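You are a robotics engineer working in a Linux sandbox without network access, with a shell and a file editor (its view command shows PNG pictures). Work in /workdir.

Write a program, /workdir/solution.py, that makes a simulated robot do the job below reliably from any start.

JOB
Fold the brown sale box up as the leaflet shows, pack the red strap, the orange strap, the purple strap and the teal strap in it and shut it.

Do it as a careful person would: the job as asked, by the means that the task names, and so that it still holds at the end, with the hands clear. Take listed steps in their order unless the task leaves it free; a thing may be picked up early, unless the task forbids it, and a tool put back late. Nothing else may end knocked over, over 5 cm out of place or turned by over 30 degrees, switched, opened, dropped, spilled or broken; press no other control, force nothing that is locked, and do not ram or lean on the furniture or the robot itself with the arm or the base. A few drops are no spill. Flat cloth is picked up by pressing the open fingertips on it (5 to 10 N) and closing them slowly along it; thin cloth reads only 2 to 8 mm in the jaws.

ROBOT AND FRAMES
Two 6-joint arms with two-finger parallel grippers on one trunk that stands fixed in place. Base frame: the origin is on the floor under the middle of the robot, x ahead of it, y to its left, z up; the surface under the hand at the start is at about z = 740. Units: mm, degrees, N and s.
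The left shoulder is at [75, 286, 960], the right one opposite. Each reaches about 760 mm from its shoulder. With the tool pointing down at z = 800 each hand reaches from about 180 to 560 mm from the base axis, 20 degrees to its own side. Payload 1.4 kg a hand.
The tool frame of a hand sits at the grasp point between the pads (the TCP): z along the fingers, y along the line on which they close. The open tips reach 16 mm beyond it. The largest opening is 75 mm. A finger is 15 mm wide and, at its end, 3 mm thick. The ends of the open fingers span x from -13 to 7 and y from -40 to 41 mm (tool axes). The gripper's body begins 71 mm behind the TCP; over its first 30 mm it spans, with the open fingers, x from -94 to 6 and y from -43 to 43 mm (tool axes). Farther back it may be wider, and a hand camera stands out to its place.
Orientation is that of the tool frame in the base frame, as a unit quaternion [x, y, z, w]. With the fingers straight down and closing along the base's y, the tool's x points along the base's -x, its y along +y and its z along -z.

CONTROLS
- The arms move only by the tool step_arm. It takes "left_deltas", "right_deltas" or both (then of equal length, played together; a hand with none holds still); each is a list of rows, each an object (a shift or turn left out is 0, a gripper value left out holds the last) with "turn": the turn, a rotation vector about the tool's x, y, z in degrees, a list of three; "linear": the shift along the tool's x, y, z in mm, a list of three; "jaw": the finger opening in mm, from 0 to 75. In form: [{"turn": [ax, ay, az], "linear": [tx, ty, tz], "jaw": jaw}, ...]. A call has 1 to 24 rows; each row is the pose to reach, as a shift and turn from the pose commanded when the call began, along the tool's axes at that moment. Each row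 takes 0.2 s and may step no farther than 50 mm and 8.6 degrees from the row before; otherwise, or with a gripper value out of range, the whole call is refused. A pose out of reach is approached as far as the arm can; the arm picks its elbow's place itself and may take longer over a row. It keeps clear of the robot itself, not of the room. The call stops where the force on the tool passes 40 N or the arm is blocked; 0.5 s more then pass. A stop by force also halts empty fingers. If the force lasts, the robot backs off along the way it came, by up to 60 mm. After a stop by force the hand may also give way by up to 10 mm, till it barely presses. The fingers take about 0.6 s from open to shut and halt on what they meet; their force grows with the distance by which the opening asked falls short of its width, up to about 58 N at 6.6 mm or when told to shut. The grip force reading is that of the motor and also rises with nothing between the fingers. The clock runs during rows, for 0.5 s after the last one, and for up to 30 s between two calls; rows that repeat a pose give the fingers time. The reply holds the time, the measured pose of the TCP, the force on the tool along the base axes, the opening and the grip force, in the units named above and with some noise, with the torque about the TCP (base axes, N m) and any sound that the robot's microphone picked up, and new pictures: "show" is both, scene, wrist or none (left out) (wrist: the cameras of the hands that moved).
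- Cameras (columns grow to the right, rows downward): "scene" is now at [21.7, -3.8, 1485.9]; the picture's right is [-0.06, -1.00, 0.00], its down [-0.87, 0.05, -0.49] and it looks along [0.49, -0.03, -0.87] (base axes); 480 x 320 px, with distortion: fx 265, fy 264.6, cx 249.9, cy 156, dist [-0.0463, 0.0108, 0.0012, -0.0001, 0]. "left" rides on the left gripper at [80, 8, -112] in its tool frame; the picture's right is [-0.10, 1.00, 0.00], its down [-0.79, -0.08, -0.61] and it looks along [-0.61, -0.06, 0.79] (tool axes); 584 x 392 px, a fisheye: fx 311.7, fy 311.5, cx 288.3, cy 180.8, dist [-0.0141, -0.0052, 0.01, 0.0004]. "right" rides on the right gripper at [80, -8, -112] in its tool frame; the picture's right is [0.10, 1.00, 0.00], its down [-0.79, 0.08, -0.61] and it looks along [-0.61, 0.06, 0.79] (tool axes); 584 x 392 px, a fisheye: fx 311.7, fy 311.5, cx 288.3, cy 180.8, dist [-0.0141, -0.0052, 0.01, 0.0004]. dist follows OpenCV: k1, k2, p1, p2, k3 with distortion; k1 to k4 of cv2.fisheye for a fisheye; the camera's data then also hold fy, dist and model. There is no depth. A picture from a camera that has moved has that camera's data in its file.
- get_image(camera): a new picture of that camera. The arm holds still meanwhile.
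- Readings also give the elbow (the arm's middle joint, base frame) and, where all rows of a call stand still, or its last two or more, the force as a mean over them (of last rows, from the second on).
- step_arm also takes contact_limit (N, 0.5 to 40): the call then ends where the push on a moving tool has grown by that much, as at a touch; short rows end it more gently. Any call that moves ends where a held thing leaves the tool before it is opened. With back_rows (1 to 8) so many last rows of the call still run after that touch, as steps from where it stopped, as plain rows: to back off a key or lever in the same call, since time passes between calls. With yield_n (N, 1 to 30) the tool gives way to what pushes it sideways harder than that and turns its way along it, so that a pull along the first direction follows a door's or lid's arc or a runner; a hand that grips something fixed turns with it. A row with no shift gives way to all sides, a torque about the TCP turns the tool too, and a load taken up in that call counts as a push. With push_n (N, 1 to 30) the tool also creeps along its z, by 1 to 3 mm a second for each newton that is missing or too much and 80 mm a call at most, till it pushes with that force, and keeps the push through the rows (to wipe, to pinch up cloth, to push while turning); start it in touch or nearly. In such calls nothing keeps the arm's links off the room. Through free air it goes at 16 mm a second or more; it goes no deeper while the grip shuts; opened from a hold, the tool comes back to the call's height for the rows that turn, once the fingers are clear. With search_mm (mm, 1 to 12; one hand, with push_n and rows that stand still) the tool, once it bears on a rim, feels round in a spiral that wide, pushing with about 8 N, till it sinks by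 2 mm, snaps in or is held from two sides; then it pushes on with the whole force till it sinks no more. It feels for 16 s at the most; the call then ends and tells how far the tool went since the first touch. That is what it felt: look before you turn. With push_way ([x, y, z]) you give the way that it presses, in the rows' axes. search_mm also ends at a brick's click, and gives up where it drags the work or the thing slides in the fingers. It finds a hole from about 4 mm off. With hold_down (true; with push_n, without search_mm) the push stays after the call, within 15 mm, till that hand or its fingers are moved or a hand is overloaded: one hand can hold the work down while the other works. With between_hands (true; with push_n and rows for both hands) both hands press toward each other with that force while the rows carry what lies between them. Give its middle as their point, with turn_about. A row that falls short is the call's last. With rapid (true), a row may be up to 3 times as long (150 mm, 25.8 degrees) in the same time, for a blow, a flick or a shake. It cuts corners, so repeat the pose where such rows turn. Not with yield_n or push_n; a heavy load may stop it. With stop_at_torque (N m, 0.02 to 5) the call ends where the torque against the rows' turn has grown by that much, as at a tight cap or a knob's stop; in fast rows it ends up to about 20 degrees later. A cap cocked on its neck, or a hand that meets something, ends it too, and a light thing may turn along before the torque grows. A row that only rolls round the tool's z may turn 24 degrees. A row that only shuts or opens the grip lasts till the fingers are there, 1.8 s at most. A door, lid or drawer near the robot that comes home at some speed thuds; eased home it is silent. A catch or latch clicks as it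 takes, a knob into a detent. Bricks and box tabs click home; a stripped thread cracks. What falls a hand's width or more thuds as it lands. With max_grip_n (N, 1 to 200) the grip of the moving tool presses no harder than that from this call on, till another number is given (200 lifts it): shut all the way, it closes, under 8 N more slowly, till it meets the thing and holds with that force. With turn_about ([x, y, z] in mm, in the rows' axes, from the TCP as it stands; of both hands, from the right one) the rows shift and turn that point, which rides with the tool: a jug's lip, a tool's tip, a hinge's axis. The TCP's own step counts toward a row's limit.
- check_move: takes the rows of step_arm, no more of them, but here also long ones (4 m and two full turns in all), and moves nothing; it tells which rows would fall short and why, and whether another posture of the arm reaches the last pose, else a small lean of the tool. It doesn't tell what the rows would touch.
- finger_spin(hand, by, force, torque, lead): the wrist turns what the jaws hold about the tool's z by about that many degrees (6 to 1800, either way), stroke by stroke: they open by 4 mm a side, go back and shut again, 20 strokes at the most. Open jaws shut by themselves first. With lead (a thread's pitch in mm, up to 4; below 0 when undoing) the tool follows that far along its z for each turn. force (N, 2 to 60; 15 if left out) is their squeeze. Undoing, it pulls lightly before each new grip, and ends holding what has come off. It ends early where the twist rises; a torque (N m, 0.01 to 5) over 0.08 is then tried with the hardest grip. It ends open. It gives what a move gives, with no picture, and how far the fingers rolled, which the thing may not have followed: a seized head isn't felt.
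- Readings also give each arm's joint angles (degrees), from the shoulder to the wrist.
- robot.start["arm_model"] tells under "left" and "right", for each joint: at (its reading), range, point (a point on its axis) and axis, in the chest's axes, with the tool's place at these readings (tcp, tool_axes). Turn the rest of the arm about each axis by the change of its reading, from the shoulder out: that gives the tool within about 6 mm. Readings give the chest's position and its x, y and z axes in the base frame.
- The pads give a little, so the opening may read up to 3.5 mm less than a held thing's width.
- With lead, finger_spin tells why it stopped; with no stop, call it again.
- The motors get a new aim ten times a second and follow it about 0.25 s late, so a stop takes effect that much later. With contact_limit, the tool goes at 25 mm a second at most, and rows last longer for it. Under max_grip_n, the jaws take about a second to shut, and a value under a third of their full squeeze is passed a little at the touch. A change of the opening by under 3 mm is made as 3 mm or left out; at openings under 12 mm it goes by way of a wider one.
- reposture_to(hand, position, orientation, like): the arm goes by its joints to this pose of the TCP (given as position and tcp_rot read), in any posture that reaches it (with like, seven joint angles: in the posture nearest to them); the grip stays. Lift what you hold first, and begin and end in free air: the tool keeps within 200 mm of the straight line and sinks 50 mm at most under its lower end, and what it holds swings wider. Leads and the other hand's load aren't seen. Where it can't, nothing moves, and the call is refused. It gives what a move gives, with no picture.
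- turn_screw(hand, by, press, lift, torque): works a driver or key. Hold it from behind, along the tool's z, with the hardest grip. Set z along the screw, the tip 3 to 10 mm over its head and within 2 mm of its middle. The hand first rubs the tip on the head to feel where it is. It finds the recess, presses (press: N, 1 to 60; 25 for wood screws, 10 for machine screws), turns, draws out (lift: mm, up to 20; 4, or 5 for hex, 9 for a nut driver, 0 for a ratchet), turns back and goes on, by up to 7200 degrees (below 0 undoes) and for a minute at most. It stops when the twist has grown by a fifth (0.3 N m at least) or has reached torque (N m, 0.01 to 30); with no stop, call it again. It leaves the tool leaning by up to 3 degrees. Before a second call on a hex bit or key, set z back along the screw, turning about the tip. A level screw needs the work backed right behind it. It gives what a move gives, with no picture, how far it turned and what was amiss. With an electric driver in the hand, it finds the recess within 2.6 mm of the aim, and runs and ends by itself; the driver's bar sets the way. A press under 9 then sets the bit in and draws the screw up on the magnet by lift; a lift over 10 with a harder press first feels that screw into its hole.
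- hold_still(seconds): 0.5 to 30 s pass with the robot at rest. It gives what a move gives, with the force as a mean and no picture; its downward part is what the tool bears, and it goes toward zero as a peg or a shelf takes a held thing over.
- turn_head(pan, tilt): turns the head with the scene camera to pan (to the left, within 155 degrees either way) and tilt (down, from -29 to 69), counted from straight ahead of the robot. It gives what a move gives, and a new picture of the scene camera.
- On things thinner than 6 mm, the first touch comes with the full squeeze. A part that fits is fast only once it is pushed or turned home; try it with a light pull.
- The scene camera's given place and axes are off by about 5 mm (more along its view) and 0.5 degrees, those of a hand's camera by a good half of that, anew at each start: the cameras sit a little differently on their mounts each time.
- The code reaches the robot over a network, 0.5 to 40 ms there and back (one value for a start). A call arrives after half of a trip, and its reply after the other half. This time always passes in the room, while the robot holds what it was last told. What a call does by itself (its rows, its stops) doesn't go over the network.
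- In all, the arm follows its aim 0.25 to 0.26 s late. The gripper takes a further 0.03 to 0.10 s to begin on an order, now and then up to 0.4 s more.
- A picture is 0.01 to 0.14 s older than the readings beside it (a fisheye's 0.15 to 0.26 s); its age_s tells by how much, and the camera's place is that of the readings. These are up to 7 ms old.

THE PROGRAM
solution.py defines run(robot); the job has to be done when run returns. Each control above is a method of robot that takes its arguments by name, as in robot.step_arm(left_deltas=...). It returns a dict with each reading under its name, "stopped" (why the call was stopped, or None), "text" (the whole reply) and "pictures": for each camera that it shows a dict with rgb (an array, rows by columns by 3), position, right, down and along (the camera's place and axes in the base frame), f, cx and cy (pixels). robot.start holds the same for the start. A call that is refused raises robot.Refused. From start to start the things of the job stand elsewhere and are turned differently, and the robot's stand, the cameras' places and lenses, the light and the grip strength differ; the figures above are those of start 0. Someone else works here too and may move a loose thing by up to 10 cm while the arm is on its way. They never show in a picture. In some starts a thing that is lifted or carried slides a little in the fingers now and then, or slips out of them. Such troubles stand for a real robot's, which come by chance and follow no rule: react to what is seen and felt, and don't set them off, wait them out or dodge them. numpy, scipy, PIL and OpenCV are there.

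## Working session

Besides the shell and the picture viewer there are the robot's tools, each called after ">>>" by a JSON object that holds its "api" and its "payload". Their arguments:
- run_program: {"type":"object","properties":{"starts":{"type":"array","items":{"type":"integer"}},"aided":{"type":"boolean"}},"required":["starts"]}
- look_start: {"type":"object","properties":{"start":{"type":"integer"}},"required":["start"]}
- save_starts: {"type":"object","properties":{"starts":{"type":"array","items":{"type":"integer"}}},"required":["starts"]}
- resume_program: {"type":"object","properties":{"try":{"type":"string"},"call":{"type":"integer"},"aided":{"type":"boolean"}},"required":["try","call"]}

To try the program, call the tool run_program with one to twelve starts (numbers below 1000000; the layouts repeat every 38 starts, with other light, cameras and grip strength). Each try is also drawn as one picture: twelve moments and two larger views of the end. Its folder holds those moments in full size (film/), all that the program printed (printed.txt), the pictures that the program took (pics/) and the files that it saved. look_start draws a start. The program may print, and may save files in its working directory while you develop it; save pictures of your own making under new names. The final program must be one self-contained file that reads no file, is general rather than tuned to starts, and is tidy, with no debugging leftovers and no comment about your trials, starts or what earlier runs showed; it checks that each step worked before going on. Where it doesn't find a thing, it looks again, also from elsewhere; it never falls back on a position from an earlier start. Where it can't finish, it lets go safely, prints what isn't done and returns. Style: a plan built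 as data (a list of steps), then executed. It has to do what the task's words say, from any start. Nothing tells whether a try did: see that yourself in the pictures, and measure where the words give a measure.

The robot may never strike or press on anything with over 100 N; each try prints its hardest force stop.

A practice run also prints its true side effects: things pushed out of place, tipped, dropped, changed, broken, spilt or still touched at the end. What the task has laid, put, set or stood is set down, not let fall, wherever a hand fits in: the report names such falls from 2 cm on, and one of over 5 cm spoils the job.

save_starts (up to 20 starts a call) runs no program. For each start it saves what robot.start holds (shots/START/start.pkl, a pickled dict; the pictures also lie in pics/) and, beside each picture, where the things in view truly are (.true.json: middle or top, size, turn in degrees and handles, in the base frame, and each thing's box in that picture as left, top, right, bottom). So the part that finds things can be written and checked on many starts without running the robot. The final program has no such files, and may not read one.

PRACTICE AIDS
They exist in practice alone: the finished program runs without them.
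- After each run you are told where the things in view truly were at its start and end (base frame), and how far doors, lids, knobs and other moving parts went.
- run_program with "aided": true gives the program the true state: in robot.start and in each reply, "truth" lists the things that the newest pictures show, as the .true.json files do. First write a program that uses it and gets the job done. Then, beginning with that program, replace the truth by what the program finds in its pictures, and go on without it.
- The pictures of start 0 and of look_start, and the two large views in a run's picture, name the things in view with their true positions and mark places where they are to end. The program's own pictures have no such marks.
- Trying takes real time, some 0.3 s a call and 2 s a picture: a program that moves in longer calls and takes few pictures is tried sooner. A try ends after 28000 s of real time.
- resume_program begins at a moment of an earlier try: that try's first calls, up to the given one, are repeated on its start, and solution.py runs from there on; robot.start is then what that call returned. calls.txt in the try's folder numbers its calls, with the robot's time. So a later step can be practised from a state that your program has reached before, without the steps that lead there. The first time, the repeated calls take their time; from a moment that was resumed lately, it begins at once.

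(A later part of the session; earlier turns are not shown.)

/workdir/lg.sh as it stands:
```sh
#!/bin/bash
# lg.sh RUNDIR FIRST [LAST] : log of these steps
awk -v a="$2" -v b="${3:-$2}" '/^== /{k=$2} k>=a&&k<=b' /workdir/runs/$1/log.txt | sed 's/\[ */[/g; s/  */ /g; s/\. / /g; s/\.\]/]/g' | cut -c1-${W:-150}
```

>>> {"api": "run_program", "payload": {"starts": [19,22,25,26,27,28,29,30], "aided": true}}

```text
start 19: the program ran to its end; ended at 1135 s after 624 calls; force stops 0; side effects: none; picture: runs/125_start19/film.png
truly, at the start (base frame, mm): brown sale box middle [386.0, -86.0, 741.0], turned -3.0 degrees; red strap middle [262.0, 249.0, 750.0], turned 166.0 degrees; brown sale box inside top [386.0, -84.0, 743.0], turned -3.0 degrees; orange strap middle [298.0, 349.0, 750.0], turned -32.0 degrees; purple strap middle [359.0, -398.0, 750.0], turned -105.0 degrees; teal strap middle [388.0, -517.0, 750.0], turned 53.0 degrees; brown sale box left back ear middle [287.0, 30.0, 741.0], turned to 0.0 degrees (shut 90.0, open 0.0); brown sale box left lid wing middle [303.0, 139.0, 741.0], turned to 0.0 degrees (shut 90.0, open 0.0); brown sale box back wall middle [392.0, 25.0, 741.0], turned to -0.0 degrees (shut 90.0, open 0.0); brown sale box left side middle [280.0, -80.0, 741.0], turned to 0.0 degrees (shut 90.0, open 0.0); brown sale box lid middle [398.0, 131.0, 741.0], turned to 0.0 degrees (shut 90.0, open 0.0); brown sale box left front ear middle [274.0, -192.0, 741.0], turned to -0.0 degrees (shut 90.0, open 0.0); brown sale box inner wall middle [377.0, -252.0, 741.0], turned to 0.0 degrees (shut 90.0, open 0.0); brown sale box wall top middle [378.0, -225.0, 741.0], turned to -0.0 degrees (shut 90.0, open 0.0); brown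 sale box front wall middle [380.0, -197.0, 741.0], turned to -0.0 degrees (shut 90.0, open 0.0); brown sale box right back ear middle [498.0, 19.0, 741.0], turned to 0.0 degrees (shut 90.0, open 0.0)
truly, at the end (base frame, mm): brown sale box middle [399.0, -120.0, 741.0], turned 0.0 degrees; red strap middle [428.0, -92.0, 753.0], turned 128.0 degrees; brown sale box inside top [399.0, -118.0, 743.0], turned 0.0 degrees; orange strap middle [366.0, -88.0, 753.0], turned -89.0 degrees; purple strap middle [426.0, -147.0, 753.0], turned -41.0 degrees; teal strap middle [366.0, -154.0, 753.0], turned 132.0 degrees; brown sale box left front ear middle [347.0, -204.0, 766.0], turned to 89.6 degrees (shut 90.0, open 0.0); brown sale box wall top middle [399.0, -204.0, 791.0], turned to 90.4 degrees (shut 90.0, open 0.0); brown sale box front wall middle [399.0, -207.0, 766.0], turned to 89.4 degrees (shut 90.0, open 0.0); brown sale box inner wall middle [399.0, -200.0, 766.0], turned to 88.7 degrees (shut 90.0, open 0.0); brown sale box left side middle [317.0, -120.0, 766.0], turned to 89.6 degrees (shut 90.0, open 0.0); brown sale box left lid wing middle [321.0, -118.0, 768.0], turned to 87.8 degrees (shut 90.0, open 0.0); brown sale box lid middle [399.0, -116.0, 787.0], turned to 92.0 degrees (shut 90.0, open 0.0); brown sale box left back ear middle [344.0, -39.0, 766.0], turned to 93.7 degrees (shut 90.0, open 0.0); brown sale box right lid wing middle [474.0, -118.0, 768.0], turned to 95.2 degrees (shut 90.0, open 0.0); brown sale box right side middle [481.0, -120.0, 766.0], turned to 89.5 degrees (shut 90.0, open 0.0)
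truly, parts that move: brown sale box left back ear turns from 90 (shut) to 0 (open) degrees: 0 at the start, -32.9 to 172 on the way, 93.7 at the end; brown sale box left lid wing turns from 90 (shut) to 0 (open) degrees: 0 at the start, 0 to 103.4 on the way, 87.8 at the end; brown sale box back wall turns from 90 (shut) to 0 (open) degrees: -0 at the start, -0.1 to 39.1 on the way, 38 at the end; brown sale box left side turns from 90 (shut) to 0 (open) degrees: 0 at the start, 0 to 150.4 on the way, 89.6 at the end; brown sale box lid turns from 90 (shut) to 0 (open) degrees: 0 at the start, -0.9 to 92 on the way, 92 at the end; brown sale box left front ear turns from 90 (shut) to 0 (open) degrees: -0 at the start, -32.5 to 166 on the way, 89.6 at the end; brown sale box inner wall turns from 90 (shut) to 0 (open) degrees: 0 at the start, 0 to 106.7 on the way, 88.7 at the end; brown sale box wall top turns from 90 (shut) to 0 (open) degrees: -0 at the start, -0 to 97.2 on the way, 90.4 at the end
Trouble in "pack the red strap": the red strap is not in the fingers

start 22: the program ran to its end; ended at 1080 s after 548 calls; force stops 0; side effects: none; picture: runs/125_start22/film.png
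truly, at the start (base frame, mm): brown sale box middle [503.0, 11.0, 741.0], turned 7.0 degrees; red strap middle [370.0, 446.0, 750.0], turned -25.0 degrees; brown sale box inside top [503.0, 12.0, 743.0], turned 7.0 degrees; orange strap middle [614.0, 294.0, 750.0], turned 44.0 degrees; purple strap middle [509.0, -362.0, 750.0], turned 48.0 degrees; teal strap middle [369.0, -255.0, 750.0], turned 43.0 degrees; brown sale box left back ear middle [384.0, 107.0, 741.0], turned to 0.0 degrees (shut 90.0, open 0.0); brown sale box left lid wing middle [380.0, 218.0, 741.0], turned to 0.0 degrees (shut 90.0, open 0.0); brown sale box left side middle [398.0, -3.0, 741.0], turned to 0.0 degrees (shut 90.0, open 0.0); brown sale box back wall middle [489.0, 121.0, 741.0], turned to -0.0 degrees (shut 90.0, open 0.0); brown sale box left front ear middle [412.0, -114.0, 741.0], turned to -0.0 degrees (shut 90.0, open 0.0); brown sale box lid middle [476.0, 226.0, 741.0], turned to 0.0 degrees (shut 90.0, open 0.0); brown sale box lid flap middle [464.0, 327.0, 741.0], turned to 0.0 degrees (shut 90.0, open 0.0); brown sale box front wall middle [517.0, -100.0, 741.0], turned to -0.0 degrees (shut 90.0, open 0.0); brown sale box wall top middle [520.0, -127.0, 741.0], turned to -0.0 degrees (shut 90.0, open 0.0); brown sale box right back ear middle [595.0, 134.0, 741.0], turned to 0.0 degrees (shut 90.0, open 0.0)
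truly, at the end (base frame, mm): brown sale box middle [405.0, -93.0, 741.0], turned -4.0 degrees; red strap middle [434.0, -62.0, 753.0], turned -101.0 degrees; brown sale box inside top [405.0, -91.0, 743.0], turned -4.0 degrees; orange strap middle [374.0, -57.0, 753.0], turned -6.0 degrees; purple strap middle [429.0, -124.0, 753.0], turned 98.0 degrees; teal strap middle [367.0, -124.0, 753.0], turned 76.0 degrees; brown sale box left front ear middle [346.0, -172.0, 766.0], turned to 89.6 degrees (shut 90.0, open 0.0); brown sale box wall top middle [399.0, -176.0, 791.0], turned to 90.5 degrees (shut 90.0, open 0.0); brown sale box front wall middle [398.0, -180.0, 766.0], turned to 89.4 degrees (shut 90.0, open 0.0); brown sale box inner wall middle [399.0, -172.0, 766.0], turned to 88.7 degrees (shut 90.0, open 0.0); brown sale box left side middle [323.0, -87.0, 766.0], turned to 89.6 degrees (shut 90.0, open 0.0); brown sale box left lid wing middle [327.0, -85.0, 768.0], turned to 87.8 degrees (shut 90.0, open 0.0); brown sale box lid middle [405.0, -88.0, 787.0], turned to 92.0 degrees (shut 90.0, open 0.0); blue cable middle [420.0, -555.0, 743.0]; brown sale box right lid wing middle [480.0, -96.0, 768.0], turned to 96.3 degrees (shut 90.0, open 0.0); brown sale box right side middle [486.0, -99.0, 766.0], turned to 89.5 degrees (shut 90.0, open 0.0)
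truly, parts that move: brown sale box left back ear turns from 90 (shut) to 0 (open) degrees: 0 at the start, -32.8 to 172 on the way, 92.4 at the end; brown sale box left lid wing turns from 90 (shut) to 0 (open) degrees: 0 at the start, 0 to 91.4 on the way, 87.8 at the end; brown sale box left side turns from 90 (shut) to 0 (open) degrees: 0 at the start, 0 to 150.4 on the way, 89.6 at the end; brown sale box back wall turns from 90 (shut) to 0 (open) degrees: -0 at the start, -0.1 to 38.3 on the way, 37.4 at the end; brown sale box left front ear turns from 90 (shut) to 0 (open) degrees: -0 at the start, -32.4 to 166.2 on the way, 89.6 at the end; brown sale box lid turns from 90 (shut) to 0 (open) degrees: 0 at the start, -0.7 to 92 on the way, 92 at the end; brown sale box lid flap turns from 90 (shut) to 0 (open) degrees: 0 at the start, 0 to 172 on the way, 97.2 at the end; brown sale box front wall turns from 90 (shut) to 0 (open) degrees: -0 at the start, -0.1 to 90.7 on the way, 89.4 at the end

start 25: the program ran to its end; ended at 1018 s after 528 calls; force stops 0; side effects: none; picture: runs/125_start25/film.png
truly, at the start (base frame, mm): brown sale box middle [427.0, -27.0, 741.0], turned -18.0 degrees; red strap middle [339.0, 380.0, 750.0], turned 11.0 degrees; brown sale box inside top [428.0, -25.0, 743.0], turned -18.0 degrees; orange strap middle [488.0, 394.0, 750.0], turned -20.0 degrees; purple strap middle [630.0, -154.0, 750.0], turned -97.0 degrees; teal strap middle [365.0, -296.0, 750.0], turned 175.0 degrees; brown sale box left back ear middle [362.0, 112.0, 741.0], turned to 0.0 degrees (shut 90.0, open 0.0); brown sale box left lid wing middle [406.0, 213.0, 741.0], turned to 0.0 degrees (shut 90.0, open 0.0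); brown sale box lid middle [496.0, 180.0, 741.0], turned to 0.0 degrees (shut 90.0, open 0.0); brown sale box back wall middle [462.0, 79.0, 741.0], turned to -0.0 degrees (shut 90.0, open 0.0); brown sale box left side middle [326.0, 7.0, 741.0], turned to 0.0 degrees (shut 90.0, open 0.0); brown sale box lid flap middle [528.0, 276.0, 741.0], turned to 0.0 degrees (shut 90.0, open 0.0); blue cable middle [419.0, -555.0, 743.0]; brown sale box right lid wing middle [588.0, 152.0, 741.0], turned to 0.0 degrees (shut 90.0, open 0.0); brown sale box right back ear middle [563.0, 45.0, 741.0], turned to 0.0 degrees (shut 90.0, open 0.0); red cable middle [417.0, -644.0, 743.0]
truly, at the end (base frame, mm): brown sale box middle [411.0, -89.0, 741.0], turned -2.0 degrees; red strap middle [441.0, -58.0, 753.0], turned -55.0 degrees; brown sale box inside top [411.0, -87.0, 743.0], turned -2.0 degrees; orange strap middle [383.0, -58.0, 753.0], turned -80.0 degrees; teal strap middle [378.0, -118.0, 753.0], turned -144.0 degrees; brown sale box left front ear middle [356.0, -170.0, 766.0], turned to 89.6 degrees (shut 90.0, open 0.0); brown sale box wall top middle [408.0, -172.0, 790.0], turned to 91.5 degrees (shut 90.0, open 0.0); brown sale box front wall middle [408.0, -175.0, 766.0], turned to 89.4 degrees (shut 90.0, open 0.0); brown sale box inner wall middle [408.0, -168.0, 766.0], turned to 87.7 degrees (shut 90.0, open 0.0); brown sale box left side middle [329.0, -86.0, 766.0], turned to 89.6 degrees (shut 90.0, open 0.0); brown sale box left lid wing middle [333.0, -83.0, 768.0], turned to 87.8 degrees (shut 90.0, open 0.0); brown sale box lid middle [411.0, -84.0, 787.0], turned to 92.1 degrees (shut 90.0, open 0.0); blue cable middle [419.0, -555.0, 743.0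]; brown sale box right lid wing middle [486.0, -89.0, 768.0], turned to 95.8 degrees (shut 90.0, open 0.0); blue plug middle [514.0, -532.0, 747.0], turned -90.0 degrees; brown sale box right side middle [493.0, -92.0, 766.0], turned to 89.5 degrees (shut 90.0, open 0.0)
truly, parts that move: brown sale box left back ear turns from 90 (shut) to 0 (open) degrees: 0 at the start, -33.5 to 172 on the way, 93.3 at the end; brown sale box left lid wing turns from 90 (shut) to 0 (open) degrees: 0 at the start, 0 to 102.8 on the way, 87.8 at the end; brown sale box lid turns from 90 (shut) to 0 (open) degrees: 0 at the start, -0.7 to 92.1 on the way, 92.1 at the end; brown sale box back wall turns from 90 (shut) to 0 (open) degrees: -0 at the start, -0.5 to 38.7 on the way, 36.6 at the end; brown sale box left side turns from 90 (shut) to 0 (open) degrees: 0 at the start, 0 to 150.6 on the way, 89.6 at the end; brown sale box lid flap turns from 90 (shut) to 0 (open) degrees: 0 at the start, 0 to 172 on the way, 97.1 at the end; brown sale box right lid wing turns from 90 (shut) to 0 (open) degrees: 0 at the start, 0 to 172 on the way, 95.8 at the end; brown sale box right back ear turns from 90 (shut) to 0 (open) degrees: 0 at the start, -28.2 to 167.2 on the way, 89.6 at the end

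start 26: the program ran to its end; ended at 1160 s after 604 calls; force stops 0; side effects: none; picture: runs/125_start26/film.png
truly, at the start (base frame, mm): brown sale box middle [469.0, 10.0, 741.0], turned 47.0 degrees; red strap middle [501.0, 377.0, 750.0], turned 158.0 degrees; brown sale box inside top [468.0, 12.0, 743.0], turned 47.0 degrees; orange strap middle [638.0, 187.0, 750.0], turned 154.0 degrees; purple strap middle [398.0, -298.0, 750.0], turned -69.0 degrees; teal strap middle [463.0, -372.0, 750.0], turned -2.0 degrees; brown sale box lid middle [311.0, 159.0, 741.0], turned to -0.0 degrees (shut 90.0, open 0.0); brown sale box left lid wing middle [243.0, 92.0, 741.0], turned to 0.0 degrees (shut 90.0, open 0.0); brown sale box back wall middle [388.0, 87.0, 741.0], turned to -0.0 degrees (shut 90.0, open 0.0); brown sale box left back ear middle [316.0, 9.0, 741.0], turned to 0.0 degrees (shut 90.0, open 0.0); brown sale box right lid wing middle [374.0, 232.0, 741.0], turned to 0.0 degrees (shut 90.0, open 0.0); brown sale box lid flap middle [237.0, 229.0, 741.0], turned to -0.0 degrees (shut 90.0, open 0.0); brown sale box right back ear middle [461.0, 164.0, 741.0], turned to 0.0 degrees (shut 90.0, open 0.0); brown sale box left side middle [396.0, -67.0, 741.0], turned to 0.0 degrees (shut 90.0, open 0.0); brown sale box left front ear middle [478.0, -144.0, 741.0], turned to -0.0 degrees (shut 90.0, open 0.0); brown sale box right side middle [542.0, 88.0, 741.0], turned to -0.0 degrees (shut 90.0, open 0.0)
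truly, at the end (base frame, mm): brown sale box middle [404.0, -91.0, 741.0], turned -1.0 degrees; red strap middle [431.0, -61.0, 753.0], turned 99.0 degrees; brown sale box inside top [405.0, -90.0, 743.0], turned -1.0 degrees; orange strap middle [372.0, -59.0, 753.0], turned 119.0 degrees; purple strap middle [433.0, -119.0, 753.0], turned -25.0 degrees; brown sale box left front ear middle [350.0, -174.0, 766.0], turned to 89.6 degrees (shut 90.0, open 0.0); brown sale box wall top middle [403.0, -175.0, 790.0], turned to 90.6 degrees (shut 90.0, open 0.0); brown sale box front wall middle [402.0, -178.0, 766.0], turned to 89.4 degrees (shut 90.0, open 0.0); brown sale box inner wall middle [403.0, -171.0, 766.0], turned to 88.5 degrees (shut 90.0, open 0.0); brown sale box left side middle [323.0, -89.0, 766.0], turned to 89.6 degrees (shut 90.0, open 0.0); brown sale box left lid wing middle [327.0, -87.0, 768.0], turned to 87.8 degrees (shut 90.0, open 0.0); brown sale box lid middle [405.0, -87.0, 787.0], turned to 92.0 degrees (shut 90.0, open 0.0); blue cable middle [419.0, -605.0, 743.0]; brown sale box right lid wing middle [480.0, -91.0, 768.0], turned to 95.6 degrees (shut 90.0, open 0.0); brown sale box left back ear middle [352.0, -8.0, 766.0], turned to 93.2 degrees (shut 90.0, open 0.0); brown sale box right side middle [486.0, -93.0, 766.0], turned to 89.5 degrees (shut 90.0, open 0.0)
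truly, parts that move: brown sale box lid turns from 90 (shut) to 0 (open) degrees: -0 at the start, -0.7 to 92 on the way, 92 at the end; brown sale box left lid wing turns from 90 (shut) to 0 (open) degrees: 0 at the start, 0 to 106.7 on the way, 87.8 at the end; brown sale box back wall turns from 90 (shut) to 0 (open) degrees: -0 at the start, -0.7 to 38.7 on the way, 37.5 at the end; brown sale box left back ear turns from 90 (shut) to 0 (open) degrees: 0 at the start, -31.1 to 172 on the way, 93.2 at the end; brown sale box right lid wing turns from 90 (shut) to 0 (open) degrees: 0 at the start, 0 to 172 on the way, 95.6 at the end; brown sale box lid flap turns from 90 (shut) to 0 (open) degrees: -0 at the start, -0 to 172 on the way, 97.3 at the end; brown sale box right back ear turns from 90 (shut) to 0 (open) degrees: 0 at the start, -30.5 to 166.3 on the way, 89.1 at the end; brown sale box left side turns from 90 (shut) to 0 (open) degrees: 0 at the start, 0 to 149.9 on the way, 89.6 at the end
Trouble in "pack the red strap": the red strap is not in the fingers

start 27: the program ran to its end; ended at 1126 s after 578 calls; force stops 0; side effects: none; picture: runs/125_start27/film.png
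truly, at the start (base frame, mm): brown sale box middle [437.0, -143.0, 741.0], turned 26.0 degrees; red strap middle [534.0, 252.0, 750.0], turned -57.0 degrees; brown sale box inside top [436.0, -141.0, 743.0], turned 26.0 degrees; orange strap middle [621.0, 330.0, 750.0], turned 159.0 degrees; purple strap middle [555.0, -377.0, 750.0], turned 90.0 degrees; teal strap middle [360.0, -492.0, 750.0], turned 91.0 degrees; brown sale box left lid wing middle [255.0, 14.0, 741.0], turned to 0.0 degrees (shut 90.0, open 0.0); brown sale box left side middle [341.0, -189.0, 741.0], turned to 0.0 degrees (shut 90.0, open 0.0); brown sale box lid middle [343.0, 53.0, 741.0], turned to -0.0 degrees (shut 90.0, open 0.0); brown sale box left front ear middle [390.0, -290.0, 741.0], turned to -0.0 degrees (shut 90.0, open 0.0); brown sale box lid flap middle [299.0, 144.0, 741.0], turned to 0.0 degrees (shut 90.0, open 0.0); brown sale box left back ear middle [293.0, -89.0, 741.0], turned to 0.0 degrees (shut 90.0, open 0.0); brown sale box back wall middle [389.0, -43.0, 741.0], turned to -0.0 degrees (shut 90.0, open 0.0); brown sale box right lid wing middle [428.0, 98.0, 741.0], turned to 0.0 degrees (shut 90.0, open 0.0); brown sale box front wall middle [485.0, -243.0, 741.0], turned to -0.0 degrees (shut 90.0, open 0.0); brown sale box wall top middle [497.0, -268.0, 741.0], turned to -0.0 degrees (shut 90.0, open 0.0)
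truly, at the end (base frame, mm): brown sale box middle [401.0, -119.0, 741.0], turned 0.0 degrees; red strap middle [429.0, -87.0, 753.0], turned -98.0 degrees; brown sale box inside top [401.0, -118.0, 743.0], turned 0.0 degrees; orange strap middle [373.0, -90.0, 753.0], turned 111.0 degrees; purple strap middle [430.0, -152.0, 753.0], turned 146.0 degrees; teal strap middle [368.0, -149.0, 753.0], turned 168.0 degrees; brown sale box left front ear middle [348.0, -203.0, 766.0], turned to 89.6 degrees (shut 90.0, open 0.0); brown sale box wall top middle [400.0, -203.0, 791.0], turned to 90.4 degrees (shut 90.0, open 0.0); brown sale box front wall middle [400.0, -206.0, 766.0], turned to 89.4 degrees (shut 90.0, open 0.0); brown sale box inner wall middle [400.0, -199.0, 766.0], turned to 88.7 degrees (shut 90.0, open 0.0); brown sale box left side middle [319.0, -119.0, 766.0], turned to 89.6 degrees (shut 90.0, open 0.0); brown sale box left lid wing middle [323.0, -117.0, 768.0], turned to 87.8 degrees (shut 90.0, open 0.0); brown sale box lid middle [401.0, -115.0, 787.0], turned to 92.1 degrees (shut 90.0, open 0.0); brown sale box left back ear middle [347.0, -37.0, 766.0], turned to 91.7 degrees (shut 90.0, open 0.0); brown sale box right lid wing middle [476.0, -118.0, 768.0], turned to 94.7 degrees (shut 90.0, open 0.0); brown sale box right side middle [482.0, -120.0, 766.0], turned to 89.5 degrees (shut 90.0, open 0.0)
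truly, parts that move: brown sale box left lid wing turns from 90 (shut) to 0 (open) degrees: 0 at the start, 0 to 105 on the way, 87.8 at the end; brown sale box left side turns from 90 (shut) to 0 (open) degrees: 0 at the start, 0 to 150.6 on the way, 89.6 at the end; brown sale box lid turns from 90 (shut) to 0 (open) degrees: -0 at the start, -2 to 92.1 on the way, 92.1 at the end; brown sale box left front ear turns from 90 (shut) to 0 (open) degrees: -0 at the start, -33.1 to 166 on the way, 89.6 at the end; brown sale box lid flap turns from 90 (shut) to 0 (open) degrees: 0 at the start, 0 to 172 on the way, 97.5 at the end; brown sale box left back ear turns from 90 (shut) to 0 (open) degrees: 0 at the start, -33.4 to 172 on the way, 91.7 at the end; brown sale box back wall turns from 90 (shut) to 0 (open) degrees: -0 at the start, -0.7 to 38.4 on the way, 38.4 at the end; brown sale box right lid wing turns from 90 (shut) to 0 (open) degrees: 0 at the start, 0 to 172 on the way, 94.7 at the end
Trouble in "turn the near back ear in": the back ear- does not stay in

start 28: the program ran to its end; ended at 1080 s after 580 calls; force stops 0; side effects: none; picture: runs/125_start28/film.png
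truly, at the start (base frame, mm): brown sale box middle [429.0, -83.0, 741.0], turned -9.0 degrees; red strap middle [494.0, 417.0, 750.0], turned 148.0 degrees; brown sale box inside top [430.0, -81.0, 743.0], turned -9.0 degrees; orange strap middle [379.0, 307.0, 750.0], turned -108.0 degrees; purple strap middle [247.0, -285.0, 750.0], turned -156.0 degrees; teal strap middle [340.0, -333.0, 750.0], turned -112.0 degrees; brown sale box left front ear middle [307.0, -177.0, 741.0], turned to -0.0 degrees (shut 90.0, open 0.0); brown sale box front wall middle [412.0, -192.0, 741.0], turned to -0.0 degrees (shut 90.0, open 0.0); brown sale box wall top middle [407.0, -220.0, 741.0], turned to -0.0 degrees (shut 90.0, open 0.0); brown sale box inner wall middle [403.0, -247.0, 741.0], turned to 0.0 degrees (shut 90.0, open 0.0); brown sale box left side middle [325.0, -66.0, 741.0], turned to 0.0 degrees (shut 90.0, open 0.0); brown sale box right front ear middle [516.0, -211.0, 741.0], turned to -0.0 degrees (shut 90.0, open 0.0); brown sale box right side middle [534.0, -100.0, 741.0], turned to 0.0 degrees (shut 90.0, open 0.0); brown sale box left lid wing middle [370.0, 150.0, 741.0], turned to 0.0 degrees (shut 90.0, open 0.0); brown sale box left back ear middle [343.0, 44.0, 741.0], turned to 0.0 degrees (shut 90.0, open 0.0); brown sale box back wall middle [447.0, 27.0, 741.0], turned to -0.0 degrees (shut 90.0, open 0.0)
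truly, at the end (base frame, mm): brown sale box middle [411.0, -88.0, 741.0], turned -3.0 degrees; red strap middle [440.0, -59.0, 753.0], turned 84.0 degrees; brown sale box inside top [411.0, -86.0, 743.0], turned -3.0 degrees; orange strap middle [381.0, -58.0, 753.0], turned -157.0 degrees; purple strap middle [436.0, -119.0, 753.0], turned -117.0 degrees; teal strap middle [378.0, -117.0, 753.0], turned -63.0 degrees; brown sale box left front ear middle [354.0, -168.0, 766.0], turned to 89.6 degrees (shut 90.0, open 0.0); brown sale box wall top middle [406.0, -171.0, 790.0], turned to 90.8 degrees (shut 90.0, open 0.0); brown sale box front wall middle [406.0, -175.0, 766.0], turned to 89.4 degrees (shut 90.0, open 0.0); brown sale box inner wall middle [406.0, -167.0, 766.0], turned to 88.4 degrees (shut 90.0, open 0.0); brown sale box left side middle [329.0, -83.0, 766.0], turned to 89.6 degrees (shut 90.0, open 0.0); brown sale box left lid wing middle [333.0, -81.0, 768.0], turned to 87.8 degrees (shut 90.0, open 0.0); brown sale box lid middle [411.0, -83.0, 787.0], turned to 91.9 degrees (shut 90.0, open 0.0); blue cable middle [319.0, -605.0, 743.0]; blue plug middle [414.0, -582.0, 747.0], turned -90.0 degrees; brown sale box right lid wing middle [486.0, -90.0, 768.0], turned to 94.9 degrees (shut 90.0, open 0.0)
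truly, parts that move: brown sale box left front ear turns from 90 (shut) to 0 (open) degrees: -0 at the start, -32.9 to 166.8 on the way, 89.6 at the end; brown sale box front wall turns from 90 (shut) to 0 (open) degrees: -0 at the start, -0.1 to 91.2 on the way, 89.4 at the end; brown sale box wall top turns from 90 (shut) to 0 (open) degrees: -0 at the start, -0 to 96.6 on the way, 90.8 at the end; brown sale box inner wall turns from 90 (shut) to 0 (open) degrees: 0 at the start, 0 to 106.6 on the way, 88.4 at the end; brown sale box left side turns from 90 (shut) to 0 (open) degrees: 0 at the start, 0 to 150.6 on the way, 89.6 at the end; brown sale box right front ear turns from 90 (shut) to 0 (open) degrees: -0 at the start, -29.4 to 163.1 on the way, 89.6 at the end; brown sale box right side turns from 90 (shut) to 0 (open) degrees: 0 at the start, 0 to 149.6 on the way, 89.6 at the end; brown sale box left lid wing turns from 90 (shut) to 0 (open) degrees: 0 at the start, 0 to 101.6 on the way, 87.8 at the end

start 29: the program ran to its end; ended at 831 s after 463 calls; force stops 1, the hardest at 40 N; side effects: sale box lid is still touched; picture: runs/125_start29/film.png
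truly, at the start (base frame, mm): brown sale box middle [331.0, 83.0, 741.0], turned -16.0 degrees; red strap middle [350.0, 471.0, 750.0], turned 143.0 degrees; brown sale box inside top [331.0, 85.0, 743.0], turned -16.0 degrees; orange strap middle [271.0, 446.0, 750.0], turned 96.0 degrees; purple strap middle [361.0, -335.0, 750.0], turned -135.0 degrees; teal strap middle [424.0, -236.0, 750.0], turned 80.0 degrees; brown sale box wall top middle [292.0, -50.0, 741.0], turned to -0.0 degrees (shut 90.0, open 0.0); brown sale box inner wall middle [284.0, -77.0, 741.0], turned to 0.0 degrees (shut 90.0, open 0.0); brown sale box front wall middle [300.0, -24.0, 741.0], turned to -0.0 degrees (shut 90.0, open 0.0); brown sale box left front ear middle [197.0, 5.0, 741.0], turned to -0.0 degrees (shut 90.0, open 0.0); brown sale box right front ear middle [401.0, -54.0, 741.0], turned to -0.0 degrees (shut 90.0, open 0.0); brown sale box left side middle [229.0, 113.0, 741.0], turned to 0.0 degrees (shut 90.0, open 0.0); brown sale box left lid wing middle [300.0, 322.0, 741.0], turned to 0.0 degrees (shut 90.0, open 0.0); brown sale box lid middle [391.0, 292.0, 741.0], turned to 0.0 degrees (shut 90.0, open 0.0); brown sale box left back ear middle [260.0, 219.0, 741.0], turned to 0.0 degrees (shut 90.0, open 0.0); brown sale box back wall middle [362.0, 190.0, 741.0], turned to -0.0 degrees (shut 90.0, open 0.0)
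truly, at the end (base frame, mm): brown sale box middle [405.0, -110.0, 741.0], turned -1.0 degrees; red strap middle [350.0, 471.0, 750.0], turned 143.0 degrees; brown sale box inside top [405.0, -108.0, 743.0], turned -1.0 degrees; orange strap middle [271.0, 446.0, 750.0], turned 96.0 degrees; purple strap middle [310.0, -341.0, 750.0], turned -137.0 degrees; teal strap middle [500.0, -335.0, 750.0], turned 65.0 degrees; brown sale box lid middle [410.0, 107.0, 741.0], turned to -0.0 degrees (shut 90.0, open 0.0); brown sale box lid flap middle [413.0, 208.0, 742.0], turned to 0.1 degrees (shut 90.0, open 0.0); brown sale box left front ear middle [349.0, -193.0, 767.0], turned to 88.2 degrees (shut 90.0, open 0.0); brown sale box right front ear middle [456.0, -196.0, 767.0], turned to 87.0 degrees (shut 90.0, open 0.0); brown sale box front wall middle [402.0, -221.0, 742.0], turned to 0.0 degrees (shut 90.0, open 0.0); brown sale box left side middle [322.0, -108.0, 766.0], turned to 87.7 degrees (shut 90.0, open 0.0); brown sale box right side middle [487.0, -112.0, 766.0], turned to 88.1 degrees (shut 90.0, open 0.0); brown sale box left lid wing middle [314.0, 113.0, 742.0], turned to 0.1 degrees (shut 90.0, open 0.0); brown sale box right lid wing middle [506.0, 108.0, 742.0], turned to 0.1 degrees (shut 90.0, open 0.0); brown sale box wall top middle [401.0, -249.0, 742.0], turned to 1.4 degrees (shut 90.0, open 0.0)
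truly, parts that move: brown sale box wall top turns from 90 (shut) to 0 (open) degrees: -0 at the start, -0 to 9.3 on the way, 1.4 at the end; brown sale box inner wall turns from 90 (shut) to 0 (open) degrees: 0 at the start, 0 to 52.9 on the way, 22.2 at the end; brown sale box front wall turns from 90 (shut) to 0 (open) degrees: -0 at the start, -0.1 to 0.3 on the way, 0 at the end; brown sale box left front ear turns from 90 (shut) to 0 (open) degrees: -0 at the start, -32.2 to 165 on the way, 88.2 at the end; brown sale box right front ear turns from 90 (shut) to 0 (open) degrees: -0 at the start, -34.1 to 162.9 on the way, 87 at the end; brown sale box left side turns from 90 (shut) to 0 (open) degrees: 0 at the start, 0 to 150.3 on the way, 87.7 at the end; brown sale box left lid wing turns from 90 (shut) to 0 (open) degrees: 0 at the start, 0 to 0.1 on the way, 0.1 at the end; brown sale box lid turns from 90 (shut) to 0 (open) degrees: 0 at the start, -0.1 to 1.2 on the way, -0 at the end
Trouble in "roll the front wall over the ears and lock it": stopped in row 1 (right hand): the arm was blocked (forearm on something outside); the commanded pose is now the measured one
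Trouble in "roll the front wall over the ears and lock it": stopped in row 1 (right hand): the arm was blocked (forearm on something outside); the commanded pose is now the measured one
Trouble in "roll the front wall over the ears and lock it": stopped in row 1 (right hand): the arm was blocked (forearm on something outside); the commanded pose is now the measured one
Trouble in "roll the front wall over the ears and lock it": stopped in row 1 (right hand): the arm was blocked (forearm on something outside); the commanded pose is now the measured one
Trouble in "roll the front wall over the ears and lock it": stopped in row 1 (right hand): the arm was blocked (forearm on something outside); the commanded pose is now the measured one
Trouble in "roll the front wall over the ears and lock it": stopped in row 1 (right hand): the arm was blocked (forearm on something outside); the commanded pose is now the measured one
Trouble in "roll the front wall over the ears and lock it": stopped in row 1 (right hand): the arm was blocked (forearm on something outside); the commanded pose is now the measured one
Trouble in "roll the front wall over the ears and lock it": stopped in row 3 (left hand): the force on the tool passed its limit at 40 N (the readings are from after the stop); the commanded pose is now the measured one
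FAILED 12 roll the front wall over the ears and lock it

start 30: the program ran to its end; ended at 1016 s after 523 calls; force stops 0; side effects: none; picture: runs/125_start30/film.png
truly, at the start (base frame, mm): brown sale box middle [505.0, -55.0, 741.0], turned 6.0 degrees; red strap middle [397.0, 351.0, 750.0], turned -84.0 degrees; brown sale box inside top [504.0, -53.0, 743.0], turned 6.0 degrees; orange strap middle [540.0, 375.0, 750.0], turned 110.0 degrees; purple strap middle [605.0, -337.0, 750.0], turned -116.0 degrees; teal strap middle [474.0, -424.0, 750.0], turned -107.0 degrees; brown sale box left back ear middle [388.0, 44.0, 741.0], turned to 0.0 degrees (shut 90.0, open 0.0); brown sale box left lid wing middle [386.0, 154.0, 741.0], turned to 0.0 degrees (shut 90.0, open 0.0); brown sale box left front ear middle [411.0, -178.0, 741.0], turned to -0.0 degrees (shut 90.0, open 0.0); brown sale box left side middle [399.0, -66.0, 741.0], turned to 0.0 degrees (shut 90.0, open 0.0); brown sale box back wall middle [493.0, 56.0, 741.0], turned to -0.0 degrees (shut 90.0, open 0.0); brown sale box lid middle [482.0, 161.0, 741.0], turned to 0.0 degrees (shut 90.0, open 0.0); brown sale box wall top middle [519.0, -193.0, 741.0], turned to -0.0 degrees (shut 90.0, open 0.0); brown sale box front wall middle [516.0, -166.0, 741.0], turned to -0.0 degrees (shut 90.0, open 0.0); brown sale box inner wall middle [522.0, -221.0, 741.0], turned to 0.0 degrees (shut 90.0, open 0.0); brown sale box lid flap middle [471.0, 262.0, 741.0], turned to 0.0 degrees (shut 90.0, open 0.0)
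truly, at the end (base frame, mm): brown sale box middle [401.0, -128.0, 741.0], turned -1.0 degrees; red strap middle [432.0, -97.0, 753.0], turned -139.0 degrees; brown sale box inside top [401.0, -126.0, 743.0], turned -1.0 degrees; orange strap middle [372.0, -94.0, 753.0], turned 61.0 degrees; purple strap middle [428.0, -166.0, 753.0], turned -66.0 degrees; teal strap middle [367.0, -161.0, 753.0], turned -45.0 degrees; brown sale box left front ear middle [347.0, -211.0, 766.0], turned to 89.6 degrees (shut 90.0, open 0.0); brown sale box wall top middle [400.0, -212.0, 791.0], turned to 90.0 degrees (shut 90.0, open 0.0); brown sale box front wall middle [400.0, -215.0, 766.0], turned to 89.4 degrees (shut 90.0, open 0.0); brown sale box inner wall middle [400.0, -208.0, 766.0], turned to 89.1 degrees (shut 90.0, open 0.0); brown sale box left side middle [319.0, -127.0, 766.0], turned to 89.5 degrees (shut 90.0, open 0.0); brown sale box left lid wing middle [323.0, -125.0, 768.0], turned to 87.8 degrees (shut 90.0, open 0.0); brown sale box lid middle [401.0, -123.0, 787.0], turned to 92.0 degrees (shut 90.0, open 0.0); brown sale box left back ear middle [348.0, -45.0, 766.0], turned to 91.8 degrees (shut 90.0, open 0.0); brown sale box right lid wing middle [477.0, -127.0, 768.0], turned to 94.0 degrees (shut 90.0, open 0.0); brown sale box right side middle [483.0, -129.0, 766.0], turned to 89.5 degrees (shut 90.0, open 0.0)
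truly, parts that move: brown sale box left back ear turns from 90 (shut) to 0 (open) degrees: 0 at the start, -32.2 to 172 on the way, 91.8 at the end; brown sale box left lid wing turns from 90 (shut) to 0 (open) degrees: 0 at the start, 0 to 100.9 on the way, 87.8 at the end; brown sale box left front ear turns from 90 (shut) to 0 (open) degrees: -0 at the start, -31.9 to 166.2 on the way, 89.6 at the end; brown sale box left side turns from 90 (shut) to 0 (open) degrees: 0 at the start, 0 to 150.2 on the way, 89.5 at the end; brown sale box back wall turns from 90 (shut) to 0 (open) degrees: -0 at the start, -0 to 38.5 on the way, 38.5 at the end; brown sale box lid turns from 90 (shut) to 0 (open) degrees: 0 at the start, -1.8 to 92 on the way, 92 at the end; brown sale box wall top turns from 90 (shut) to 0 (open) degrees: -0 at the start, -0 to 97.1 on the way, 90 at the end; brown sale box front wall turns from 90 (shut) to 0 (open) degrees: -0 at the start, -0.1 to 90.6 on the way, 89.4 at the end
```

```bash
cd /workdir && W=260 ./lg.sh 125_start29 12 | head -80; ls runs/125_start29; wc -l src/*.py
```

```text
== 12 roll the front wall over the ears and lock it | call 270 t510 
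 v45 l 0.87 box [397.1 -97.6 -2.6] err [-0.9 -1.6 -0.6] | off: T 22(1) I 0(22) FE+ 96(87) FE- 95(89)
 277 l d[-5.9 4.6 -5 ] F[3 -2 20] w75 g0 
 v46 r 0.84 box [394.7 -94.7 -2.2] err [-3.3 1.3 -0.2] | off: T 22(1) I 0(22) FE+ 96(87) FE- 95(89)
 !! stop 281 stopped in row 3 (right hand): the arm was blocked; the commanded pose is n r [403.0, -322.4, 775.6] F[-0.5, -0.4, 0.0]
 !! stop 285 stopped in row 3 (right hand): the arm was blocked (forearm on something ou r [409.0, -323.4, 771.6] F[-0.1, 0.3, 0.2]
 !! stop 288 stopped in row 1 (right hand): the arm was blocked (forearm on something ou r [412.3, -325.6, 769.0] F[-0.2, 0.7, 1.4]
Trouble in "roll the front wall over the ears and lock it": stopped in row 1 (right hand): the arm was blocked (forearm on something outside); the commanded pose is now the measured one
 v47 s 0.99/0.99 box [399.5 -99.1 -2.9] err [0.5 1.9 0.1] F 3(0) T ?(1) I ?(22) | off: FE+ 95(87) FE- 95(88)
 v48 l 0.95/0.95 box [398.5 -101.1 -3.1] err [-0.5 -0.1 -0.1] T ?(1) I ?(22) | off: FE+ 95(87) FE- 94(88)
 302 l d[-5.9 6.8 -5.3] F[-1 1 21] w74 g0 
 v49 r 0.70/0.70 box [397.4 -100.7 -2.7] err [-1.6 0.3 0.3] T ?(1) I ?(22) | off: FE+ 95(87) FE- 95(88)
 !! stop 307 stopped in row 3 (right hand): the arm was blocked (forearm on something ou r [405.7, -327.1, 775.5] F[0.0, -0.8, 1.1]
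 !! stop 310 stopped in row 1 (right hand): the arm was blocked (forearm on something ou r [408.5, -328.5, 773.4] F[-0.5, -0.3, 0.5]
Trouble in "roll the front wall over the ears and lock it": stopped in row 1 (right hand): the arm was blocked (forearm on something outside); the commanded pose is now the measured one
 v50 s 0.99/0.98 box [400.8 -103.6 -3.2] err [0.8 1.4 -0.2] F 6(0) T ?(1) I ?(22) | off: FE+ 95(87) FE- 95(88)
 v51 r 0.88/0.88 box [399 -104.3 -3.2] err [-1 0.7 -0.2] T ?(1) I ?(22) | off: F 6(0) FE+ 95(87) FE- 95(88)
 v52 l 0.85/0.85 box [399.2 -104.9 -3.3] err [-0.8 0.1 -0.3] T ?(1) I ?(22) | off: F 6(0) FE+ 95(87) FE- 95(88)
 v53 r 0.90/0.90 box [398.3 -89.4 -0.2] err [-0.7 -1.4 -0.2] T ?(1) I ?(22) | off: F 6(0) FE+ 95(87) FE- 95(88)
 v54 l 0.84/0.84 box [397.3 -87.6 0.2] err [-1.7 0.4 0.2] T ?(1) I ?(22) | off: F 6(0) FE+ 95(87) FE- 95(88)
 v55 l 0.96/0.96 box [397.9 -88.6 0.1] err [-1.1 -0.6 0.1] T ?(1) I ?(22) | off: F 6(0) FE+ 95(87) FE- 94(88)
 339 l d[-4.7 3.8 -5.5] F[1 -0 20] w75 g0 
 v56 r 0.67/0.67 box [395.1 -88.5 0.3] err [-3.9 -0.5 0.3] T ?(1) I ?(22) | off: F 6(0) FE+ 95(87) FE- 94(88)
 !! stop 344 stopped in row 3 (right hand): the arm was blocked (forearm on something ou r [412.2, -314.0, 777.2] F[-0.1, 0.1, 0.8]
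 !! stop 347 stopped in row 1 (right hand): the arm was blocked (forearm on something ou r [414.5, -314.9, 775.6] F[-1.0, 0.9, 1.4]
Trouble in "roll the front wall over the ears and lock it": stopped in row 1 (right hand): the arm was blocked (forearm on something outside); the commanded pose is now the measured one
 v57 s 0.98/0.98 box [399.3 -89.4 -0.1] err [0.3 1.6 -0.1] F 4(0) T ?(1) I ?(22) | off: FE+ 95(87) FE- 94(88)
 v58 l 0.95/0.95 box [398.7 -91 -0.1] err [-0.3 -0 -0.1] T ?(1) I ?(22) | off: FE+ 95(87) FE- 94(88)
 359 l d[-5.9 5.8 -5.4] F[-2 1 21] w75 g0 
 v59 r 0.71/0.71 box [397.2 -91.2 0.2] err [-1.8 -0.2 0.2] T ?(1) I ?(22) | off: F 6(0) FE+ 95(87) FE- 94(88)
 !! stop 363 stopped in row 2 (right hand): the arm was blocked (forearm on something ou r [410.1, -314.2, 779.9] F[0.5, 0.5, 0.4]
 !! stop 364 stopped (right hand): the arm was blocked; the commanded pose is now the me r [412.6, -315.8, 778.1] F[0.5, -0.4, -0.6]
 !! stop 366 stopped (right hand): the arm was blocked; the commanded pose is now the me r [418.1, -317.0, 776.2] F[0.9, 0.3, -0.3]
 !! stop 370 stopped in row 3 (right hand): the arm was blocked (forearm on something ou r [420.9, -318.2, 773.3] F[-0.1, -0.5, 0.9]
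 !! stop 373 stopped in row 1 (right hand): the arm was blocked (forearm on something ou r [423.4, -319.3, 771.1] F[0.3, -0.2, 0.9]
Trouble in "roll the front wall over the ears and lock it": stopped in row 1 (right hand): the arm was blocked (forearm on something outside); the commanded pose is now the measured one
 v60 s 0.98/0.97 box [400.7 -94.5 -0.4] err [0.7 1.5 -0.4] F 1(0) T ?(1) I ?(22) | off: FE+ 95(87) FE- 94(88)
 v61 l 0.95/0.95 box [399.9 -95.8 -0.4] err [-0.1 0.2 -0.4] T ?(1) I ?(22) | off: FE+ 95(87) FE- 94(88)
 385 l d[-3.5 6.8 -5.8] F[1 -2 22] w75 g0 
 v62 r 0.70/0.70 box [398.5 -96.2 -0.4] err [-1.5 -0.2 -0.4] T ?(1) I ?(22) | off: FE+ 95(87) FE- 94(88)
 !! stop 389 stopped in row 2 (right hand): the arm was blocked (forearm on something ou r [408.5, -317.7, 781.8] F[0.4, -0.6, 0.7]
 !! stop 393 stopped in row 3 (right hand): the arm was blocked (forearm on something ou r [413.9, -319.8, 778.1] F[-0.5, 0.5, 1.3]
 !! stop 396 stopped in row 1 (right hand): the arm was blocked (forearm on something ou r [416.9, -320.1, 776.6] F[0.2, -0.3, 1.1]
Trouble in "roll the front wall over the ears and lock it": stopped in row 1 (right hand): the arm was blocked (forearm on something outside); the commanded pose is now the measured one
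 v63 s 0.99/0.98 box [401.7 -98.9 -0.9] err [-0.3 1.1 0.1] F 7(0) T ?(1) I ?(22) | off: FE+ 95(87) FE- 94(88)
 v64 l 0.96/0.96 box [401.4 -100.4 -0.8] err [-0.6 -0.4 0.2] T ?(1) I ?(22) | off: F 7(0) FE+ 95(87) FE- 94(88)
 409 l d[-3.9 6.1 -5.3] F[-4 2 22] w75 g0 
 v65 r 0.68/0.68 box [400.8 -101.7 -0.9] err [-1.2 -1.7 0.1] T ?(1) I ?(22) | off: F 7(0) FE+ 95(87) FE- 94(88)
 !! stop 413 stopped in row 3 (right hand): the arm was blocked (forearm on something ou r [413.0, -325.7, 778.4] F[1.5, 0.1, 0.5]
 !! stop 417 stopped in row 3 (right hand): the arm was blocked (forearm on something ou r [416.2, -326.9, 775.6] F[0.2, 0.5, 1.6]
 !! stop 420 stopped in row 1 (right hand): the arm was blocked (forearm on something ou r [419.1, -327.7, 774.5] F[-0.5, 0.8, 1.7]
Trouble in "roll the front wall over the ears and lock it": stopped in row 1 (right hand): the arm was blocked (forearm on something outside); the commanded pose is now the measured one
 v66 s 1.00/0.98 box [403.1 -104.2 -1.3] err [0.1 1.8 -0.3] F 7(0) T ?(1) I ?(22) | off: FE+ 95(87) FE- 94(88)
 v67 l 0.97/0.97 box [403.1 -105.5 -1.2] err [0.1 0.5 -0.2] T ?(1) I ?(22) | off: F 7(0) FE+ 95(87) FE- 94(88)
 433 l d[-6.4 4.9 -5.7] F[-1 -0 21] w75 g0 
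 v68 r 0.72/0.72 box [402.4 -105.9 -1.1] err [-0.6 0.1 -0.1] T ?(1) I ?(22) | off: F 8(0) FE+ 95(87) FE- 94(88)
 !! stop 437 stopped in row 2 (right hand): the arm was blocked; the commanded pose is n r [409.1, -330.2, 781.5] F[0.4, -0.2, 0.7]
 !! stop 438 stopped (right hand): the arm was blocked (forearm on something outside); t r [415.2, -331.4, 778.4] F[0.1, -1.6, -0.6]
 !! stop 442 stopped in row 3 (right hand): the arm was blocked (forearm on something ou r [419.9, -332.7, 775.2] F[0.0, 0.1, 1.7]
 !! stop 445 stopped in row 1 (right hand): the arm was blocked (forearm on something ou r [423.0, -334.3, 772.7] F[-1.0, -0.3, 1.0]
Trouble in "roll the front wall over the ears and lock it": stopped in row 1 (right hand): the arm was blocked (forearm on something outside); the commanded pose is now the measured one
 v69 s 1.00/0.99 box [404.4 -108.7 -1.6] err [-0.6 1.3 -0.6] F 6(0) T ?(1) I ?(22) | off: FE+ 95(87) FE- 94(88)
 v70 r 0.89/0.89 box [403.4 -110.1 -1.6] err [-1.6 -0.1 -0.6] T ?(1) I ?(22) | off: F 6(0) FE+ 95(87) FE- 94(88)
 v71 l 0.88/0.88 box [403.7 -109.9 -1.6] err [-1.3 0.1 -0.6] T ?(1) I ?(22) | off: F 6(0) FE+ 95(87) FE- 94(88)
 !! stop 463 stopped in row 3 (left hand): the force on the tool passed its limit at 40 l [407.3, 141.4, 758.9] F[-0.3, -0.2, 0.5]
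Trouble in "roll the front wall over the ears and lock it": stopped in row 3 (left hand): the force on the tool passed its limit at 40 N (the readings are from after the stop); the commanded pose is now the measured one
FAILED 12 roll the front wall over the ears and lock it
calls.txt
film
film.png
log.txt
pics
printed.txt
s00.pkl
s01.pkl
s02.pkl
s03.pkl
s04.pkl
s05.pkl
s06.pkl
s07.pkl
s08.pkl
s09.pkl
s10.pkl
s11.pkl
s12.pkl
solution.py
views.pkl
  104 src/a_math.py
   43 src/b_kin.py
   80 src/c_model.py
  109 src/d_view.py
  253 src/e_world.py
  216 src/f_hand.py
  125 src/g_job.py
  703 src/h_ops.py
   57 src/i_plan.py
   99 src/x_dev.py
 1789 total
```

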